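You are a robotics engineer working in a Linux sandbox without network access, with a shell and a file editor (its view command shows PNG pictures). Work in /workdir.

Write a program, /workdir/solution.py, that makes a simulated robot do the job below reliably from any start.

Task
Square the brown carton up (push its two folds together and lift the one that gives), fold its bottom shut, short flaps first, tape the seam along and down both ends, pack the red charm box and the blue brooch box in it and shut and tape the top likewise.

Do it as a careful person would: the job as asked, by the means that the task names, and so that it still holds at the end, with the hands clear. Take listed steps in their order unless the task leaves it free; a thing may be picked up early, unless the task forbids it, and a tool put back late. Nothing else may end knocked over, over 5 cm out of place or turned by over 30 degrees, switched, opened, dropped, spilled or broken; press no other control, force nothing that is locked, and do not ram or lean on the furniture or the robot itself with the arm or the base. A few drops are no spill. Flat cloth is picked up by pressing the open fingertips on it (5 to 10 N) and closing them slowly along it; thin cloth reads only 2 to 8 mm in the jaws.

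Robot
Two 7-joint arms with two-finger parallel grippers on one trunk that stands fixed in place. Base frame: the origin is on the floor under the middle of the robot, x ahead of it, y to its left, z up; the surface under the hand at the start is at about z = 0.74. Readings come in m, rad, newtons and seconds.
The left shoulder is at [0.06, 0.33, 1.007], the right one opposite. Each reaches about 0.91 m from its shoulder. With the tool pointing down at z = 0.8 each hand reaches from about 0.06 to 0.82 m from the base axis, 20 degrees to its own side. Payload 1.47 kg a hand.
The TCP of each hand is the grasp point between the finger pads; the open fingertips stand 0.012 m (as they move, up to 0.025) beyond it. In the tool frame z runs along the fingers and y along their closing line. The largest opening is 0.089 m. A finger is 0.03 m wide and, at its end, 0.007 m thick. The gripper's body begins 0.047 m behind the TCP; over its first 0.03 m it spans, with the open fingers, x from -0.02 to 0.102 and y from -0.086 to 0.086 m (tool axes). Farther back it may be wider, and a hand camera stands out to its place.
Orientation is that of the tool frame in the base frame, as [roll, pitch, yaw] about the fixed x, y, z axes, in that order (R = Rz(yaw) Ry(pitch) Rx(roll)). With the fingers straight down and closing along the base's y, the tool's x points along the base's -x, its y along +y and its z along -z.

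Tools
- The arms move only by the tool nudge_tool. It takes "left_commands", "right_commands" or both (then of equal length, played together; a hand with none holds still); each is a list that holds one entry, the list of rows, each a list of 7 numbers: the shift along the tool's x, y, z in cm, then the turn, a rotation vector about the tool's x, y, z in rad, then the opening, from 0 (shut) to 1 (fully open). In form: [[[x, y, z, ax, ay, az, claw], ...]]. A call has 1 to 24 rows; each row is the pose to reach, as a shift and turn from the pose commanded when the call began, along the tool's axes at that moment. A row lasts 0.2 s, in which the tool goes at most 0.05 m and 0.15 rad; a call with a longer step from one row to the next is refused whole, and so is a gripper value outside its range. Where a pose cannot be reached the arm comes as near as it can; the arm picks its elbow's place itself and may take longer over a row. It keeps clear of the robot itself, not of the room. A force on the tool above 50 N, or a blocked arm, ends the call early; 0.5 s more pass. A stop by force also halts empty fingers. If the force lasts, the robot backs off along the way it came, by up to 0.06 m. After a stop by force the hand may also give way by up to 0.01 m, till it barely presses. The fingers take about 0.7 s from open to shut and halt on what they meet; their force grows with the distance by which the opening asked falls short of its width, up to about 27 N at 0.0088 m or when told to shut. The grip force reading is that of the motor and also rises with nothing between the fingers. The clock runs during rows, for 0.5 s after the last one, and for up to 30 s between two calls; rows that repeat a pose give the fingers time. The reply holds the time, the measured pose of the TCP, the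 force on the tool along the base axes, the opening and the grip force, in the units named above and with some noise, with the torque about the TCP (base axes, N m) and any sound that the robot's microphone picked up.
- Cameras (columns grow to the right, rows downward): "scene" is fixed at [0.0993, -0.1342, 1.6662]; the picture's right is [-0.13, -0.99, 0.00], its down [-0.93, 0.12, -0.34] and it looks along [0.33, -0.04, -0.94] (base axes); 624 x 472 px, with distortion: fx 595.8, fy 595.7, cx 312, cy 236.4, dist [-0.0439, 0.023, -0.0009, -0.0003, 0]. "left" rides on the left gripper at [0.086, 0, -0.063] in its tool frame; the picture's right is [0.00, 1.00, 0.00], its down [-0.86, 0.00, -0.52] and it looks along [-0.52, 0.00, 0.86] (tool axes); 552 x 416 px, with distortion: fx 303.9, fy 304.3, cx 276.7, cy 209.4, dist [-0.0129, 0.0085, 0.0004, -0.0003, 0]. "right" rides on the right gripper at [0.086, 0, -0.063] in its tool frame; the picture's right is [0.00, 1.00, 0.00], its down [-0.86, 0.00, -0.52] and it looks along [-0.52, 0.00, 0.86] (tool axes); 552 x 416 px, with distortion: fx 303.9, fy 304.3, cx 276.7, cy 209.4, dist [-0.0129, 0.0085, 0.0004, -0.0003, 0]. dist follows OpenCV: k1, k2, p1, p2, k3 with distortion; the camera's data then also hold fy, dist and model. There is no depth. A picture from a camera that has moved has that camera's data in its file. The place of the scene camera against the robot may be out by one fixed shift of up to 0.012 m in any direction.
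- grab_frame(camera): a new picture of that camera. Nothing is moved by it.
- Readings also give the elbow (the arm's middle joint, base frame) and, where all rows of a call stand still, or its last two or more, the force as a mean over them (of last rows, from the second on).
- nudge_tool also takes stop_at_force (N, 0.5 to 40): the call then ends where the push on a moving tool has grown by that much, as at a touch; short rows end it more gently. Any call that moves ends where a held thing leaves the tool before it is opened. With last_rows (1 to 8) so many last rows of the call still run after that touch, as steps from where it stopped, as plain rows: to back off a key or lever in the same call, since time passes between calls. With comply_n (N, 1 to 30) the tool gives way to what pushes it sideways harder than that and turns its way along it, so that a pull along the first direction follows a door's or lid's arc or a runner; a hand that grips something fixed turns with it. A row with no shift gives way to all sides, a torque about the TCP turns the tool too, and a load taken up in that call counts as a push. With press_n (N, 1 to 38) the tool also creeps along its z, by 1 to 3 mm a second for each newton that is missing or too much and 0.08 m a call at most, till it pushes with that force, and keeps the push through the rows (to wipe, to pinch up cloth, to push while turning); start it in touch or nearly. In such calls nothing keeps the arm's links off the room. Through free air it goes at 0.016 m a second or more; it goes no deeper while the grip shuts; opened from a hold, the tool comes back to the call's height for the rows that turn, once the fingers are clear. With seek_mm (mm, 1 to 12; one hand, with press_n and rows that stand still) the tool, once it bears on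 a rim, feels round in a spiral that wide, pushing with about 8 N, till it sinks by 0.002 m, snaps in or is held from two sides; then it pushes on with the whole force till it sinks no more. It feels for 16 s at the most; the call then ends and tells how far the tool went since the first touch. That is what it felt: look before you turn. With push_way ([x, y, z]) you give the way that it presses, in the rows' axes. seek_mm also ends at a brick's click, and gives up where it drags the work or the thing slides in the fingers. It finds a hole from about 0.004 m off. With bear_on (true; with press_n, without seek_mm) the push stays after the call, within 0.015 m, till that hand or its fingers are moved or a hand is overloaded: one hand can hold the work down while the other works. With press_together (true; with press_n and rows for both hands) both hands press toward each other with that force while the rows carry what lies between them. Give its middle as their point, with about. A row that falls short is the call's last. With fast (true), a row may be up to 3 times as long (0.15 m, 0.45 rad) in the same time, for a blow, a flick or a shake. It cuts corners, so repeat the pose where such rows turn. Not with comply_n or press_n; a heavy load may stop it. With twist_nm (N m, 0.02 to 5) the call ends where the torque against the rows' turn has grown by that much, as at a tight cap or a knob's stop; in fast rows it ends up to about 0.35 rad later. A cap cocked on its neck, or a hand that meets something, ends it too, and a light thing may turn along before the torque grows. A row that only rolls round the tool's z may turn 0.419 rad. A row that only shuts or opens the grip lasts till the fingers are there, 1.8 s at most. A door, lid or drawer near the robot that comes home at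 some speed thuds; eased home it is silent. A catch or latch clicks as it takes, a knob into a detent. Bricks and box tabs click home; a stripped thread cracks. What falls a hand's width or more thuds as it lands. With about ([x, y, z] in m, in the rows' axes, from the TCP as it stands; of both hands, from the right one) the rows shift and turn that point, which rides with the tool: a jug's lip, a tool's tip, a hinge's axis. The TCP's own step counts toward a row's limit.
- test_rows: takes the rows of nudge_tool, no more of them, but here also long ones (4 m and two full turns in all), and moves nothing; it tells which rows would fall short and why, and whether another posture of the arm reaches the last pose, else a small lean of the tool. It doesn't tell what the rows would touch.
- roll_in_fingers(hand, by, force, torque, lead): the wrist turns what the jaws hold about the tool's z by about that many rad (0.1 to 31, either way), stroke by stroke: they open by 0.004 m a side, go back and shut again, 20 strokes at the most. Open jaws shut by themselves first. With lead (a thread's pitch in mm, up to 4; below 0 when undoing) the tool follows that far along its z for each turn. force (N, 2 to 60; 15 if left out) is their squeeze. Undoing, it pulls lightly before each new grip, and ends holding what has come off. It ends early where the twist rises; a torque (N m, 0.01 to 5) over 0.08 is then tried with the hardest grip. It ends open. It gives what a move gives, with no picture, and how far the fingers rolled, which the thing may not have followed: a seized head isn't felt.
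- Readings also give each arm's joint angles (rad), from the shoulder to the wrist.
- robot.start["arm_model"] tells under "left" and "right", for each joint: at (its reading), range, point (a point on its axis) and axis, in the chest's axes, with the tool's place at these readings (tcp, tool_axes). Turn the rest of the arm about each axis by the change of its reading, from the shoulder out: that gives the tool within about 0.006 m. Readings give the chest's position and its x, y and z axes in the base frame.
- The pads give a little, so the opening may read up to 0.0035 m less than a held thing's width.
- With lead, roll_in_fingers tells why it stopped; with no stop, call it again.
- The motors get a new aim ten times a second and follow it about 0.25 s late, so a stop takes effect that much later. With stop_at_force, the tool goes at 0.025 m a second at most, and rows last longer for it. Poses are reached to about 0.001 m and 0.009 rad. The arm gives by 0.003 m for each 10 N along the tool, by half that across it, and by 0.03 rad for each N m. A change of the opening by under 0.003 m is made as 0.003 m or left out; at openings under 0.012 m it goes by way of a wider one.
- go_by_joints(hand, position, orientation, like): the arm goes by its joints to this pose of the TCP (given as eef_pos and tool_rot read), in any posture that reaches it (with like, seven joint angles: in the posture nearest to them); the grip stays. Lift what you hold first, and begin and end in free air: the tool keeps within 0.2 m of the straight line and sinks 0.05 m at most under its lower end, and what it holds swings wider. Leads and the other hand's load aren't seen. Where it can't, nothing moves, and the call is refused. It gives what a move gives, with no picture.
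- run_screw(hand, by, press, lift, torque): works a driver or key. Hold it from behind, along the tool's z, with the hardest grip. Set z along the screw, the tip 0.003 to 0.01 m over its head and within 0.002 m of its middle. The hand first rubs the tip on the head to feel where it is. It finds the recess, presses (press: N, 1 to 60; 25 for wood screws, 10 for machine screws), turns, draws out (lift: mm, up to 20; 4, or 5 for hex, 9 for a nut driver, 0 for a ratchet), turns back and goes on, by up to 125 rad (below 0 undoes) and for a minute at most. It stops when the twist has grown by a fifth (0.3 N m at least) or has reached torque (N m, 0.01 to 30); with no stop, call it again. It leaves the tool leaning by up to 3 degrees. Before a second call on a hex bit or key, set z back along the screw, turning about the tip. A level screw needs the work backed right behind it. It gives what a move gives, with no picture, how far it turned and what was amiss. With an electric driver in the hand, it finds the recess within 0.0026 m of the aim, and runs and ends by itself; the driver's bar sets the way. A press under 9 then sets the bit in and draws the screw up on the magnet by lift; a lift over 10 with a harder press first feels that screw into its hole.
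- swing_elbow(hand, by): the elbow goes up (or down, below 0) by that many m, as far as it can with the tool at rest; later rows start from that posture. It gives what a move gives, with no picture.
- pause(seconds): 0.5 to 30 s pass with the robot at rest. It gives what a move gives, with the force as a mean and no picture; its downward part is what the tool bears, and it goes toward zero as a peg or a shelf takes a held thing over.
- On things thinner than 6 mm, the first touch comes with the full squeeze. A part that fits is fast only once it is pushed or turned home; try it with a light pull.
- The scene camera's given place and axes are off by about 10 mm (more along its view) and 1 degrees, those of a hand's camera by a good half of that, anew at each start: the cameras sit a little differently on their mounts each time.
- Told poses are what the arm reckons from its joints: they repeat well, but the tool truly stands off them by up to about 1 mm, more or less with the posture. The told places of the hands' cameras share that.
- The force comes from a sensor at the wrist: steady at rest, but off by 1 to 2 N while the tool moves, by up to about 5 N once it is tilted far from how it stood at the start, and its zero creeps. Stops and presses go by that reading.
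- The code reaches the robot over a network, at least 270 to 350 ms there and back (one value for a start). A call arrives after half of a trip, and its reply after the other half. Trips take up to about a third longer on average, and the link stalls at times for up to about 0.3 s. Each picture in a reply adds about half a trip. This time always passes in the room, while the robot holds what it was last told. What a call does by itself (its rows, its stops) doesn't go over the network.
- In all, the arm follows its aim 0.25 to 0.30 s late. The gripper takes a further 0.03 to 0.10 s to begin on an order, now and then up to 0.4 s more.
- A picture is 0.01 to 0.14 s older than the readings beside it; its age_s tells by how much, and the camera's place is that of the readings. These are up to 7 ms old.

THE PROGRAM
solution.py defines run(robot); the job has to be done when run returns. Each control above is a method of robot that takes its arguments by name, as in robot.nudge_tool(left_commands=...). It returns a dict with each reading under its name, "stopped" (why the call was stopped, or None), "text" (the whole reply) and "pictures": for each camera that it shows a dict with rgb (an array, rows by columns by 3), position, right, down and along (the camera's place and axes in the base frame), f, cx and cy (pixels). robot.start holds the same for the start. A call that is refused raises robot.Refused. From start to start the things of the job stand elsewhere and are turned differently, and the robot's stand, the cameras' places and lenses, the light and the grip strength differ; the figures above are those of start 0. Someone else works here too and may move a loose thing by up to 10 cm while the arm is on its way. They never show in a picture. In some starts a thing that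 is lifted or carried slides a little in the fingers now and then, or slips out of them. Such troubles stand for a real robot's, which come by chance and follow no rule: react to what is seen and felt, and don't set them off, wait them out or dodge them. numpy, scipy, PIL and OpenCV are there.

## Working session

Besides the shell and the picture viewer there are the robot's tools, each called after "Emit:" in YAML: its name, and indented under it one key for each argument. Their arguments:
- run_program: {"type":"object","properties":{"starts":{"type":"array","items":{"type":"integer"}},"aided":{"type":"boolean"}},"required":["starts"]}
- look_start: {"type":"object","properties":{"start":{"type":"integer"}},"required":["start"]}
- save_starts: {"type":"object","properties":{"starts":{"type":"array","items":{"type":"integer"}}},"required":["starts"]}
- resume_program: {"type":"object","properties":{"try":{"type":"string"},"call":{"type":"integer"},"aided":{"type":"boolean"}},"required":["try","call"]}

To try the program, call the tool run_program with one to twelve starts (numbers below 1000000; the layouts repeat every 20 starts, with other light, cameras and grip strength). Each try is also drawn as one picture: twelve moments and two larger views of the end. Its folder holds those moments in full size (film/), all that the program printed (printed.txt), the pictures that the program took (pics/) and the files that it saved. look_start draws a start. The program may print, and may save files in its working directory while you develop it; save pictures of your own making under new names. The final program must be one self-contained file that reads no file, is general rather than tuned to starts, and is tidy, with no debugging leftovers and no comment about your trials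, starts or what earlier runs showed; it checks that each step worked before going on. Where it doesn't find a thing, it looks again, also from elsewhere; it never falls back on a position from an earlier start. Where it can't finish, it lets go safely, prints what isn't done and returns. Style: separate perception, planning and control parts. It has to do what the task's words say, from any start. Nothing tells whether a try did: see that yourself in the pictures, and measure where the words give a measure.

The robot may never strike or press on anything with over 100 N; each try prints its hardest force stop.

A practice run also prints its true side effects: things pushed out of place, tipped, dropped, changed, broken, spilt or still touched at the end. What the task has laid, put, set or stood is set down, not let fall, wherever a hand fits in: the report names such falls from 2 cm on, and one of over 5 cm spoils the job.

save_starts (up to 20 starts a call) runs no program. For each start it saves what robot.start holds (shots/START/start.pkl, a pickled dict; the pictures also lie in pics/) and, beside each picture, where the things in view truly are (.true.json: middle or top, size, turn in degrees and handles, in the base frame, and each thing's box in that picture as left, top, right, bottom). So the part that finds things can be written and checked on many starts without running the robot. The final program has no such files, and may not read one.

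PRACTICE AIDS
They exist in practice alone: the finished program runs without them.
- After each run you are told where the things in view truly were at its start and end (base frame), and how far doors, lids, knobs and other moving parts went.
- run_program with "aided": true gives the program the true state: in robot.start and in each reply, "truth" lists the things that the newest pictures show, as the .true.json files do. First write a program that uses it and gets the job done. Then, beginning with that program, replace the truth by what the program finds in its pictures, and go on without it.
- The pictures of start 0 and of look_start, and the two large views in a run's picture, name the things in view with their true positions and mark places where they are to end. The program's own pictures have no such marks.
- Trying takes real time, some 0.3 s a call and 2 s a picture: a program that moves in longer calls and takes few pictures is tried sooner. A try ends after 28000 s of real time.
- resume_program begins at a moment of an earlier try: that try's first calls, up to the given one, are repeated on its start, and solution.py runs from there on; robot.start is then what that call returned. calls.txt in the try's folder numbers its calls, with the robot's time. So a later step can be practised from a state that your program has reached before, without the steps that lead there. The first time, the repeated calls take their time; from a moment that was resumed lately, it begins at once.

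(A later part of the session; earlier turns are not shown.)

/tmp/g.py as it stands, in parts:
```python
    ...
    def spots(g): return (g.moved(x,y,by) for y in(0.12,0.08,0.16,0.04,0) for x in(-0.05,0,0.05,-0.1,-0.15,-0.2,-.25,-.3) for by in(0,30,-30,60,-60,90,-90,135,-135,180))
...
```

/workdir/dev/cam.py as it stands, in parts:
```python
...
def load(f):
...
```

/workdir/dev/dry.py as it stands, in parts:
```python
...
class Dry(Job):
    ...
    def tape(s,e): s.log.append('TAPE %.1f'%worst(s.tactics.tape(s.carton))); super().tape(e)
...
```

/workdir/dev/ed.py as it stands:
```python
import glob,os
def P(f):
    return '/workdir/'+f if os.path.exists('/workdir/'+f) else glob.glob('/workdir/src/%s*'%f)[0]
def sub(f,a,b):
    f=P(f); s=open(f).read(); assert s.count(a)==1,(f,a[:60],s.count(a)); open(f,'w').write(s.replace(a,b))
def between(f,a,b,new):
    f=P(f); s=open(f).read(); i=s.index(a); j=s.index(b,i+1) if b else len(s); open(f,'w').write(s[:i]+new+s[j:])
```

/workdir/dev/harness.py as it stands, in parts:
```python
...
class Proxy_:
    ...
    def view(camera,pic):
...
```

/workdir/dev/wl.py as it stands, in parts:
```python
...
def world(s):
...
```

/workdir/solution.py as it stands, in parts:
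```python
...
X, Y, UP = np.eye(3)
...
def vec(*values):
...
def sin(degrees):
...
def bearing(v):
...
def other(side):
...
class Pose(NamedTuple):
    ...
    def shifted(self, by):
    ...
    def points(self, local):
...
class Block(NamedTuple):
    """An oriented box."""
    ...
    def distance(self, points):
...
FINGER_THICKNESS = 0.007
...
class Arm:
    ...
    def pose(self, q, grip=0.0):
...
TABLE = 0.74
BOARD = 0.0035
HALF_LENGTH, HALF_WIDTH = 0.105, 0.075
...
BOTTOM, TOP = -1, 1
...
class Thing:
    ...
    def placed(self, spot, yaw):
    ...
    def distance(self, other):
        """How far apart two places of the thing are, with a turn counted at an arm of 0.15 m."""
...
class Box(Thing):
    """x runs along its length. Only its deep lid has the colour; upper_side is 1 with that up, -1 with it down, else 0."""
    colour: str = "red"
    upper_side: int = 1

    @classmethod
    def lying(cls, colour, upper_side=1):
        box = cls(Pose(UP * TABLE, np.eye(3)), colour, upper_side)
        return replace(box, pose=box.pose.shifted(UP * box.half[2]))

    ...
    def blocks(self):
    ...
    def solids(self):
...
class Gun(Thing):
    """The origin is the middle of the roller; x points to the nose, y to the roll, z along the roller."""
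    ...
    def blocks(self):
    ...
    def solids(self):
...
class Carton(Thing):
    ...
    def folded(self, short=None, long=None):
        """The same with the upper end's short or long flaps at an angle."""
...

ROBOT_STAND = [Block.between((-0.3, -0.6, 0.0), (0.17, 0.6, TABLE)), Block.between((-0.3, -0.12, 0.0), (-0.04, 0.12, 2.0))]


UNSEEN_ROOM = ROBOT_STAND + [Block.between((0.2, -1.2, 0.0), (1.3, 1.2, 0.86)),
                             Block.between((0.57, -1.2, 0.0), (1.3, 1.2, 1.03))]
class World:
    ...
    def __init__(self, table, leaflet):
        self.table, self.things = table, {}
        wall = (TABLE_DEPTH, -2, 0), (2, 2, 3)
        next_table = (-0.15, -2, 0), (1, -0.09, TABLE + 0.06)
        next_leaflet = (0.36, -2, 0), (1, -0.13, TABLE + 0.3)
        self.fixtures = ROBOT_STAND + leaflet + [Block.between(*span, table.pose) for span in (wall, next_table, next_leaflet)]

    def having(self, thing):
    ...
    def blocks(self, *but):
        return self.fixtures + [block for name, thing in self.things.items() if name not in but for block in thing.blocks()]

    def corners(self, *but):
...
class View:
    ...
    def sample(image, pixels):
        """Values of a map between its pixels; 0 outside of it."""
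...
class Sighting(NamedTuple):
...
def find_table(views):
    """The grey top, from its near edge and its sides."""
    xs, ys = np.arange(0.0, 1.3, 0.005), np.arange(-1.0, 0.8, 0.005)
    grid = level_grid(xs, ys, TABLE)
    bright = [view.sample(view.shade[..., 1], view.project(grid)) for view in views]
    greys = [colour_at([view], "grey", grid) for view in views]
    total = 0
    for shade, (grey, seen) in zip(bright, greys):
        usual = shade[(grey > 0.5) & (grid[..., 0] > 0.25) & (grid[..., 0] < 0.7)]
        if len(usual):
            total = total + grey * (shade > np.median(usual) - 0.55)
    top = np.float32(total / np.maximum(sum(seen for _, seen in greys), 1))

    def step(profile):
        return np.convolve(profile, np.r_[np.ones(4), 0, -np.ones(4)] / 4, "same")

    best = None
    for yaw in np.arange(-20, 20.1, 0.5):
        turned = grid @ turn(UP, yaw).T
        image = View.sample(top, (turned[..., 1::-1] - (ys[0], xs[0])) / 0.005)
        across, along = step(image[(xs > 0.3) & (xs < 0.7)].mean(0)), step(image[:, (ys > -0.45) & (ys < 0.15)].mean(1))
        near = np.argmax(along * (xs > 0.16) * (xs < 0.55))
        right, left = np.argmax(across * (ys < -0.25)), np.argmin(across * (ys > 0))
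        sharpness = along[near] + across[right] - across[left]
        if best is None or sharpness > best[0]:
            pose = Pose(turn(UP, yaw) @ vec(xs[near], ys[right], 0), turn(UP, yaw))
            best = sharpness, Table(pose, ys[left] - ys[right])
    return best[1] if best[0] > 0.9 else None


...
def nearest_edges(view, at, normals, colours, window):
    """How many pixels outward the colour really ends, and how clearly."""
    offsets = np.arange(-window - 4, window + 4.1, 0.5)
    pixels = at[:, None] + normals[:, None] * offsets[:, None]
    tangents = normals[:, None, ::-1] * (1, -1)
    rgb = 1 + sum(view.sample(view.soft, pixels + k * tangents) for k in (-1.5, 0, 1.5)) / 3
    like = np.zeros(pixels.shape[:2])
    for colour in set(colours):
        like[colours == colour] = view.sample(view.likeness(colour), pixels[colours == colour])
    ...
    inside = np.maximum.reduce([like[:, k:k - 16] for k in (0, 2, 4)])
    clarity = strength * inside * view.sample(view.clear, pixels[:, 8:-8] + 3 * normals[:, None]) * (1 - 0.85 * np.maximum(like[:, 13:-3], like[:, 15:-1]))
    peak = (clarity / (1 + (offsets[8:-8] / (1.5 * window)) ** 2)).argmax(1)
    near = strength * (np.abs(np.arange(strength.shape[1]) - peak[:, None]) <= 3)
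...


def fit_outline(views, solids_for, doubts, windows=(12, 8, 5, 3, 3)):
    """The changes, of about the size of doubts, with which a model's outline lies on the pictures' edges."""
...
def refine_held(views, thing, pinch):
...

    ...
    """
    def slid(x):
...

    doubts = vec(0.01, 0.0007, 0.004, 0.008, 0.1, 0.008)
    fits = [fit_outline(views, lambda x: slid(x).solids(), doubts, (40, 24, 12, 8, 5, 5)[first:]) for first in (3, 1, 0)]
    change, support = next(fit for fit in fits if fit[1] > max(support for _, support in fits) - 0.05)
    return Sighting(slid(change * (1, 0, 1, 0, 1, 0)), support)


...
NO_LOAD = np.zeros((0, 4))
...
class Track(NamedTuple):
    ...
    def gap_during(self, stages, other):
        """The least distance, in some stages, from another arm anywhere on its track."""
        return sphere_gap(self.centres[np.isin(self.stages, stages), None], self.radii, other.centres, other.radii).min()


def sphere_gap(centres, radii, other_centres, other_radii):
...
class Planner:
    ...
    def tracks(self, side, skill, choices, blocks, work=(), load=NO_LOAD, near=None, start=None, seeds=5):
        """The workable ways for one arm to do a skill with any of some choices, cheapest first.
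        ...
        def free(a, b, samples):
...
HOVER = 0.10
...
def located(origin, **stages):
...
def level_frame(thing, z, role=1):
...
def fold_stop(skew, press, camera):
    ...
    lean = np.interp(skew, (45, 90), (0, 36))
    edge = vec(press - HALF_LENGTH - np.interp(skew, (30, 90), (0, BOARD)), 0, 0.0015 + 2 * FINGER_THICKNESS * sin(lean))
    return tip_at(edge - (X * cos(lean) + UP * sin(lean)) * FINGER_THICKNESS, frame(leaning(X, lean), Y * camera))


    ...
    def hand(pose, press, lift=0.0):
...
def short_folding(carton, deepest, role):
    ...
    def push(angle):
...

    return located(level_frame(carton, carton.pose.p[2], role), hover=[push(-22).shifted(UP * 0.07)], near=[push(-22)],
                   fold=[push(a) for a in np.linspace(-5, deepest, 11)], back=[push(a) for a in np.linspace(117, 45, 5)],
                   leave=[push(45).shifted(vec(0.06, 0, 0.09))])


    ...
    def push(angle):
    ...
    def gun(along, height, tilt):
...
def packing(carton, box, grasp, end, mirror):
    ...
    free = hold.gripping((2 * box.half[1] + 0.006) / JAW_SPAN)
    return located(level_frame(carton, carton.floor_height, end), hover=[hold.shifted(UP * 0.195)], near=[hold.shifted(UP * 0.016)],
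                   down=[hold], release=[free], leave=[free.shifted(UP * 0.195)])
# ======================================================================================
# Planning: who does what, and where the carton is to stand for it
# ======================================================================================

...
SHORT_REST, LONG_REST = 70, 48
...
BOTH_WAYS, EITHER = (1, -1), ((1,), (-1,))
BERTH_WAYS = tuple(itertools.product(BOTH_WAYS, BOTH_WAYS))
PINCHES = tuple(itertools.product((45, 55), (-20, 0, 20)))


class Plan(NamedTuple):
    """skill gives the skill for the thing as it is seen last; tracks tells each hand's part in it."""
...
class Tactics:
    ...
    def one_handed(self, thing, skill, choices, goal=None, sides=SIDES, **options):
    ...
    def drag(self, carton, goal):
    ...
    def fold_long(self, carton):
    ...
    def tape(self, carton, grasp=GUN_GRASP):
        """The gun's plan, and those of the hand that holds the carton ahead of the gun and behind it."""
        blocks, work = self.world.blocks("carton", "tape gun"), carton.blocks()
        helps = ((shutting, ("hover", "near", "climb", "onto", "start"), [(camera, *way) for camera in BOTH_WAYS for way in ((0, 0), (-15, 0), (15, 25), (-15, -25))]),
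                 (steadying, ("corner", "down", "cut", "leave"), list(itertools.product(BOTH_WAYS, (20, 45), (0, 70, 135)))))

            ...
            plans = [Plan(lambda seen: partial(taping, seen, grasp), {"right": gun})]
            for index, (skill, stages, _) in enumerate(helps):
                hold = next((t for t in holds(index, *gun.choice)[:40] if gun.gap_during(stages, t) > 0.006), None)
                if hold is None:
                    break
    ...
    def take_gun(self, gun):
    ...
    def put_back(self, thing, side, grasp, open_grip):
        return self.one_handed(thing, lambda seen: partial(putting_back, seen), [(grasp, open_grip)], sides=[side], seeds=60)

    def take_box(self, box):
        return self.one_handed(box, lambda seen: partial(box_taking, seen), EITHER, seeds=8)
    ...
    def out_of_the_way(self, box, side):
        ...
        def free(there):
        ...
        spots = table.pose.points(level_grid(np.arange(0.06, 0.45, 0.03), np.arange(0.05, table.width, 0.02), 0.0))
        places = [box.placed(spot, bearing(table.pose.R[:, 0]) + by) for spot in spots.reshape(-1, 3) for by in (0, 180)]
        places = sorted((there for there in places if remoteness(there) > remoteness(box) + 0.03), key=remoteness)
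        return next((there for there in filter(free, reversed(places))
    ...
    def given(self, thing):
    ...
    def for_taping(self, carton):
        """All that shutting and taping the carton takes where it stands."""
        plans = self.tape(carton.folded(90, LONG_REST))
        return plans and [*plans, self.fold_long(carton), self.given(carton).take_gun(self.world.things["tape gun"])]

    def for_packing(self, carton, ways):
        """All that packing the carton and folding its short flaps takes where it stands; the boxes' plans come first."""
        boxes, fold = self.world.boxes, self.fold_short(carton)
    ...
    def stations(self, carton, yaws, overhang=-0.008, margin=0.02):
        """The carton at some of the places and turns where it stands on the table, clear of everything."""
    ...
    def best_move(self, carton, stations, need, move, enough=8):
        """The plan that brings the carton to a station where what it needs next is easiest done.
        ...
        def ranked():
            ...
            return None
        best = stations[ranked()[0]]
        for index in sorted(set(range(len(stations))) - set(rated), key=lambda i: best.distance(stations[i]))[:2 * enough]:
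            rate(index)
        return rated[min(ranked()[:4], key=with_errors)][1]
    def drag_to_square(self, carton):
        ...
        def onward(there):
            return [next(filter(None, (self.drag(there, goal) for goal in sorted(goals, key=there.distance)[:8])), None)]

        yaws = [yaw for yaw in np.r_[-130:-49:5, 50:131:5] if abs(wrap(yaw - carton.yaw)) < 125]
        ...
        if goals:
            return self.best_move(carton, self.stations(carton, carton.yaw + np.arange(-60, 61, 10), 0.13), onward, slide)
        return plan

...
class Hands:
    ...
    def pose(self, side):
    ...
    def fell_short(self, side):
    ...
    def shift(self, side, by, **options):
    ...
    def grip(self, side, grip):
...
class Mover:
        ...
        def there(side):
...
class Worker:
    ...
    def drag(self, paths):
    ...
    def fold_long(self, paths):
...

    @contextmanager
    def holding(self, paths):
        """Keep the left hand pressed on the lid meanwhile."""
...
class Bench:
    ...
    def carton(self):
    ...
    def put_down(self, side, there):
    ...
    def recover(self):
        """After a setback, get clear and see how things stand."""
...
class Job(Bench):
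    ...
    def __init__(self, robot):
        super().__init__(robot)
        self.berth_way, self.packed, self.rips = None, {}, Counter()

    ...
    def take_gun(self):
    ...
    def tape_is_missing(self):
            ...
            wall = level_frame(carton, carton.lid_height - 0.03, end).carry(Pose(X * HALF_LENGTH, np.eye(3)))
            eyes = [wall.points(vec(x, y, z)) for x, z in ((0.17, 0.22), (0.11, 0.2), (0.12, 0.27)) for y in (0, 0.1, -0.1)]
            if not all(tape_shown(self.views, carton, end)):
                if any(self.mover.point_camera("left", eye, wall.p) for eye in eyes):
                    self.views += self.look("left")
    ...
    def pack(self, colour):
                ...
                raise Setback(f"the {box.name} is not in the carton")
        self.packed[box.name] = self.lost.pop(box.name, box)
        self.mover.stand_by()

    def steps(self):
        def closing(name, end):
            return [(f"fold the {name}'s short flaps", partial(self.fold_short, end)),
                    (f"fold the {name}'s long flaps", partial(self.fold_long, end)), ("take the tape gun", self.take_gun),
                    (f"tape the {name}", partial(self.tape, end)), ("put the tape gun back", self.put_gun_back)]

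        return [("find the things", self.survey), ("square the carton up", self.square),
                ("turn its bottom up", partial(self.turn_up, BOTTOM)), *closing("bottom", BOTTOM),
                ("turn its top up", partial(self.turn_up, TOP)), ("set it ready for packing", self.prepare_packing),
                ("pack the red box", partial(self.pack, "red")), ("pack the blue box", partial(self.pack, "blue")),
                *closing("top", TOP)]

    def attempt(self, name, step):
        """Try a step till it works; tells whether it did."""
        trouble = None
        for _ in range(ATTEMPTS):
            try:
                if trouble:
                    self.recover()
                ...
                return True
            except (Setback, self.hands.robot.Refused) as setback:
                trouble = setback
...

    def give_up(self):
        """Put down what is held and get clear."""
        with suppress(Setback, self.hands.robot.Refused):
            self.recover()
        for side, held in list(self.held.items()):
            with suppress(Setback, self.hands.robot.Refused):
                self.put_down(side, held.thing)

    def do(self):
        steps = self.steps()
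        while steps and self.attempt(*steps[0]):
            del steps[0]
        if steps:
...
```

```bash
cd /workdir && rm -rf bak/src_pre_tidy && cp -r src bak/src_pre_tidy && cat > /tmp/tidy.py <<'E'
exec(open('dev/ed.py').read())
sub('25','''    """x runs along its length. Only its deep lid has the colour; upper_side is 1 with that up, -1 with it down, else 0."""''',
'''    """x runs along its length. Only its deep lid has the colour; upper_side is 1 with that up, -1 down, else 0."""''')
sub('25','''ROBOT_STAND = [Block.between((-0.3, -0.6, 0.0), (0.17, 0.6, TABLE)), Block.between((-0.3, -0.12, 0.0), (-0.04, 0.12, 2.0))]


UNSEEN''','''ROBOT_STAND = [Block.between((-0.3, -0.6, 0.0), (0.17, 0.6, TABLE)),
               Block.between((-0.3, -0.12, 0.0), (-0.04, 0.12, 2.0))]
UNSEEN''')
sub('25','''        self.fixtures = ROBOT_STAND + leaflet + [Block.between(*span, table.pose) for span in (wall, next_table, next_leaflet)]
''','''        around = [Block.between(*span, table.pose) for span in (wall, next_table, next_leaflet)]
        self.fixtures = ROBOT_STAND + leaflet + around
''')
sub('25','''        return self.fixtures + [block for name, thing in self.things.items() if name not in but for block in thing.blocks()]
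''','''        things = [thing for name, thing in self.things.items() if name not in but]
        return self.fixtures + [block for thing in things for block in thing.blocks()]
''')
sub('35','''    clarity = strength * inside * view.sample(view.clear, pixels[:, 8:-8] + 3 * normals[:, None]) * (1 - 0.85 * np.maximum(like[:, 13:-3], like[:, 15:-1]))
''','''    outside = np.maximum(like[:, 13:-3], like[:, 15:-1])
    visible = view.sample(view.clear, pixels[:, 8:-8] + 3 * normals[:, None])
    clarity = strength * inside * visible * (1 - 0.85 * outside)
''')
sub('35','''    doubts = vec(0.01, 0.0007, 0.004, 0.008, 0.1, 0.008)
    fits = [fit_outline(views, lambda x: slid(x).solids(), doubts, (40, 24, 12, 8, 5, 5)[first:]) for first in (3, 1, 0)]
''','''    doubts, windows = vec(0.01, 0.0007, 0.004, 0.008, 0.1, 0.008), (40, 24, 12, 8, 5, 5)
    fits = [fit_outline(views, lambda x: slid(x).solids(), doubts, windows[first:]) for first in (3, 1, 0)]
''')
sub('50','''        return sphere_gap(self.centres[np.isin(self.stages, stages), None], self.radii, other.centres, other.radii).min()
''','''        centres = self.centres[np.isin(self.stages, stages), None]
        return sphere_gap(centres, self.radii, other.centres, other.radii).min()
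''')
sub('55','''    edge = vec(press - HALF_LENGTH - np.interp(skew, (30, 90), (0, BOARD)), 0, 0.0015 + 2 * FINGER_THICKNESS * sin(lean))
''','''    bulge = np.interp(skew, (30, 90), (0, BOARD))
    edge = vec(press - HALF_LENGTH - bulge, 0, 0.0015 + 2 * FINGER_THICKNESS * sin(lean))
''')
sub('55','''                   fold=[push(a) for a in np.linspace(-5, deepest, 11)], back=[push(a) for a in np.linspace(117, 45, 5)],
                   leave=[push(45).shifted(vec(0.06, 0, 0.09))])
''','''                   fold=[push(a) for a in np.linspace(-5, deepest, 11)],
                   back=[push(a) for a in np.linspace(117, 45, 5)], leave=[push(45).shifted(vec(0.06, 0, 0.09))])
''')
sub('55','''    return located(level_frame(carton, carton.floor_height, end), hover=[hold.shifted(UP * 0.195)], near=[hold.shifted(UP * 0.016)],
                   down=[hold], release=[free], leave=[free.shifted(UP * 0.195)])
''','''    return located(level_frame(carton, carton.floor_height, end), hover=[hold.shifted(UP * 0.195)],
                   near=[hold.shifted(UP * 0.016)], down=[hold], release=[free], leave=[free.shifted(UP * 0.195)])


''')
between('60','''        helps = ((shutting''','''        best = None
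''','''        helps = ((shutting, ("hover", "near", "climb", "onto", "start"), SHUT_HOLDS),
                 (steadying, ("corner", "down", "cut", "leave"), STEADY_HOLDS))

        @cache
        def holds(skill, variants, direction):
            choices = [(direction, *variant) for variant in variants]
            return self.planner.tracks("left", partial(skill, carton), choices, blocks, work)[:40]

''')
sub('60','''            for index, (skill, stages, _) in enumerate(helps):
                hold = next((t for t in holds(index, *gun.choice)[:40] if gun.gap_during(stages, t) > 0.006), None)
''','''            for skill, stages, variants in helps:
                hold = next((t for t in holds(skill, variants, *gun.choice) if gun.gap_during(stages, t) > 0.006), None)
''')
sub('60','''PINCHES = tuple(itertools.product((45, 55), (-20, 0, 20)))
''','''PINCHES = tuple(itertools.product((45, 55), (-20, 0, 20)))
SHUT_HOLDS = tuple((camera, *way) for camera in BOTH_WAYS for way in ((0, 0), (-15, 0), (15, 25), (-15, -25)))
STEADY_HOLDS = tuple(itertools.product(BOTH_WAYS, (20, 45), (0, 70, 135)))
''')
sub('60','''        return self.one_handed(thing, lambda seen: partial(putting_back, seen), [(grasp, open_grip)], sides=[side], seeds=60)
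''','''        return self.one_handed(thing, lambda seen: partial(putting_back, seen), [(grasp, open_grip)],
                               sides=[side], seeds=60)
''')
sub('60','''        places = [box.placed(spot, bearing(table.pose.R[:, 0]) + by) for spot in spots.reshape(-1, 3) for by in (0, 180)]
''','''        yaws = bearing(table.pose.R[:, 0]) + vec(0, 180)
        places = [box.placed(spot, yaw) for spot in spots.reshape(-1, 3) for yaw in yaws]
''')
sub('60','''        plans = self.tape(carton.folded(90, LONG_REST))
        return plans and [*plans, self.fold_long(carton), self.given(carton).take_gun(self.world.things["tape gun"])]
''','''        plans = self.tape(carton.folded(90, LONG_REST))
        return plans and [*plans, self.fold_long(carton), self.given(carton).take_gun(self.world.things[Gun.name])]
''')
sub('60','self.world.blocks("carton", "tape gun")','self.world.blocks("carton", Gun.name)')
sub('60','''"""All that packing the carton and folding its short flaps takes where it stands; the boxes' plans come first."""''',
'''"""All that packing the carton and folding its short flaps takes where it stands, the boxes' plans first."""''')
sub('60','''        best = stations[ranked()[0]]
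        for index in sorted(set(range(len(stations))) - set(rated), key=lambda i: best.distance(stations[i]))[:2 * enough]:
''','''        best, untried = stations[ranked()[0]], set(range(len(stations))) - set(rated)
        for index in sorted(untried, key=lambda i: best.distance(stations[i]))[:2 * enough]:
''')
sub('60','''            return [next(filter(None, (self.drag(there, goal) for goal in sorted(goals, key=there.distance)[:8])), None)]
''','''            drags = (self.drag(there, goal) for goal in sorted(goals, key=there.distance)[:8])
            return [next(filter(None, drags), None)]
''')
sub('60','''            return self.best_move(carton, self.stations(carton, carton.yaw + np.arange(-60, 61, 10), 0.13), onward, slide)
''','''            halts = self.stations(carton, carton.yaw + np.arange(-60, 61, 10), 0.13)
            return self.best_move(carton, halts, onward, slide)
''')
sub('80','''            eyes = [wall.points(vec(x, y, z)) for x, z in ((0.17, 0.22), (0.11, 0.2), (0.12, 0.27)) for y in (0, 0.1, -0.1)]
''','''            eyes = [wall.points(vec(x, y, z)) for x, z in ((0.17, 0.22), (0.11, 0.2), (0.12, 0.27))
                    for y in (0, 0.1, -0.1)]
''')
sub('80','''                    (f"fold the {name}'s long flaps", partial(self.fold_long, end)), ("take the tape gun", self.take_gun),
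                    (f"tape the {name}", partial(self.tape, end)), ("put the tape gun back", self.put_gun_back)]

        return [("find the things", self.survey), ("square the carton up", self.square),
                ("turn its bottom up", partial(self.turn_up, BOTTOM)), *closing("bottom", BOTTOM),
                ("turn its top up", partial(self.turn_up, TOP)), ("set it ready for packing", self.prepare_packing),
                ("pack the red box", partial(self.pack, "red")), ("pack the blue box", partial(self.pack, "blue")),
                *closing("top", TOP)]
''','''                    (f"fold the {name}'s long flaps", partial(self.fold_long, end)),
                    ("take the tape gun", self.take_gun),
                    (f"tape the {name}", partial(self.tape, end)),
                    ("put the tape gun back", self.put_gun_back)]

        return [("find the things", self.survey),
                ("square the carton up", self.square),
                ("turn its bottom up", partial(self.turn_up, BOTTOM)),
                *closing("bottom", BOTTOM),
                ("turn its top up", partial(self.turn_up, TOP)),
                ("set it ready for packing", self.prepare_packing),
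                ("pack the red box", partial(self.pack, "red")),
                ("pack the blue box", partial(self.pack, "blue")),
                *closing("top", TOP)]
''')
sub('80','self.berth_way, self.packed, self.rips = None, {}, Counter()','self.berth_way, self.packed, self.rips = None, set(), Counter()')
sub('80','''        self.packed[box.name] = self.lost.pop(box.name, box)
''','''        self.lost.pop(box.name, None)
        self.packed.add(box.name)
''')
between('80','''    def give_up(self):''','''    def do(self):''','''    def give_up(self):
        """Get clear, and put down what is held: where it lay, or else right below the hand."""
        with suppress(*self.troubles):
            self.recover()
        for side, held in list(self.held.items()):
            with suppress(*self.troubles):
                self.put_down(side, held.thing)
        for side, held in self.held.items():
            with suppress(*self.troubles):
                self.worker.set_down_here(side, held.open_grip)

''')
sub('80','except (Setback, self.hands.robot.Refused) as setback:','except self.troubles as setback:')
sub('80','''None, set(), Counter()
''','''None, set(), Counter()
        self.troubles = Setback, robot.Refused
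''')
sub('78','''    @contextmanager
''','''    def set_down_here(self, side, open_grip):
        """Lower what is held straight down, and let go only if something bears it."""
        if self.hands.shift(side, UP * (TABLE - self.hands.aim[side].p[2]), step=0.005, stop_at_force=3.0):
            self.hands.load[side] = NO_LOAD
            self.hands.grip(side, open_grip)
            self.hands.shift(side, UP * HOVER, step=0.015)

    @contextmanager
''')
E
python3 /tmp/tidy.py && awk 'length>120 {print FILENAME":"FNR": "length}' src/*.py; cat src/*.py > solution.py; python3 /tmp/unused.py; grep -n -B3 -A1 "^# Planning: who" solution.py; grep -n -B3 "^class Mover\|^def adjusted\|^class Taper\|^def run" solution.py; sed -n 1,200p dev/dry.py | grep -n "Refused\|troubles\|__init__"; sed -n 1,200p dev/harness.py | grep -n "Refused\|troubles\|__init__\|packed"
```

```text
local likely_places score
1634-
1635-
1636-# ======================================================================================
1637:# Planning: who does what, and where the carton is to stand for it
1638-# ======================================================================================
2065-            self.follow({side: [self.aim[side].shifted(way * by)] for side, way in ways.items()})
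2066-
2067-
2068:class Mover:
--
2131-            raise Setback("there is no way to where the work begins")
2132-
2133-
2134:def adjusted(poses, planned, actual):
--
2273-            self.hands.move(side, paths[side].pop(0), step=0.01, stop_at_force=15.0)
2274-
2275-
2276:class Taper:
--
2750-            print("Not done:", "; ".join(name for name, _ in steps))
2751-
2752-
2753:def run(robot):
6:    class Refused(Exception): pass
7:    def __init__(s,k):
18:    def __init__(s,r,n,extra): s.r=r; s.n=n; s.start={**extra,**r.start}; s.Refused=r.Refused; s.T={}; s.last=s.start; s.live={}
23:            except s.Refused as e:
```

```bash
cd /workdir && cat > /tmp/t2.py <<'E'
exec(open('dev/ed.py').read())
sub('78','''        if self.hands.shift(side, UP * (TABLE - self.hands.aim[side].p[2]), step=0.005, stop_at_force=3.0):
''','''        stop = self.hands.shift(side, UP * (TABLE - self.hands.aim[side].p[2]), step=0.005, stop_at_force=3.0)
        if stop and not self.hands.fell_short(side):
''')
E
python3 /tmp/t2.py; cat src/*.py > solution.py; export OMP_NUM_THREADS=1 OPENBLAS_NUM_THREADS=1; (timeout 550 python3 dev/dry.py 0 > /tmp/d0.txt 2>&1 &  timeout 550 python3 dev/dry.py 19 > /tmp/d19.txt 2>&1; wait); tail -n 3 /tmp/d0.txt /tmp/d19.txt | cut -c1-600; cat src/*.py > solution.py; wc solution.py; grep -n "open(\|pickle\|truth\|print(" solution.py
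```

```text
==> /tmp/d0.txt <==
0 n471 119s drag squa tipp 1.7 shor carr carr long gun_ 1.2 TAPE 2.0 yyy tipp tipp carr box_ pack box_ pack shor carr long gun_ 1.2 TAPE 0.7 yyy

==> /tmp/d19.txt <==
19 n457 56s drag squa 2.5 tipp 1.2 shor carr long gun_ TAPE 1.1 yyy tipp tipp carr box_ pack box_ pack shor carr long gun_ TAPE 1.3 yyy
  2755  14849 132033 solution.py
2731:                print(f"Could not {name} yet: {setback}")
2751:            print("Not done:", "; ".join(name for name, _ in steps))
```

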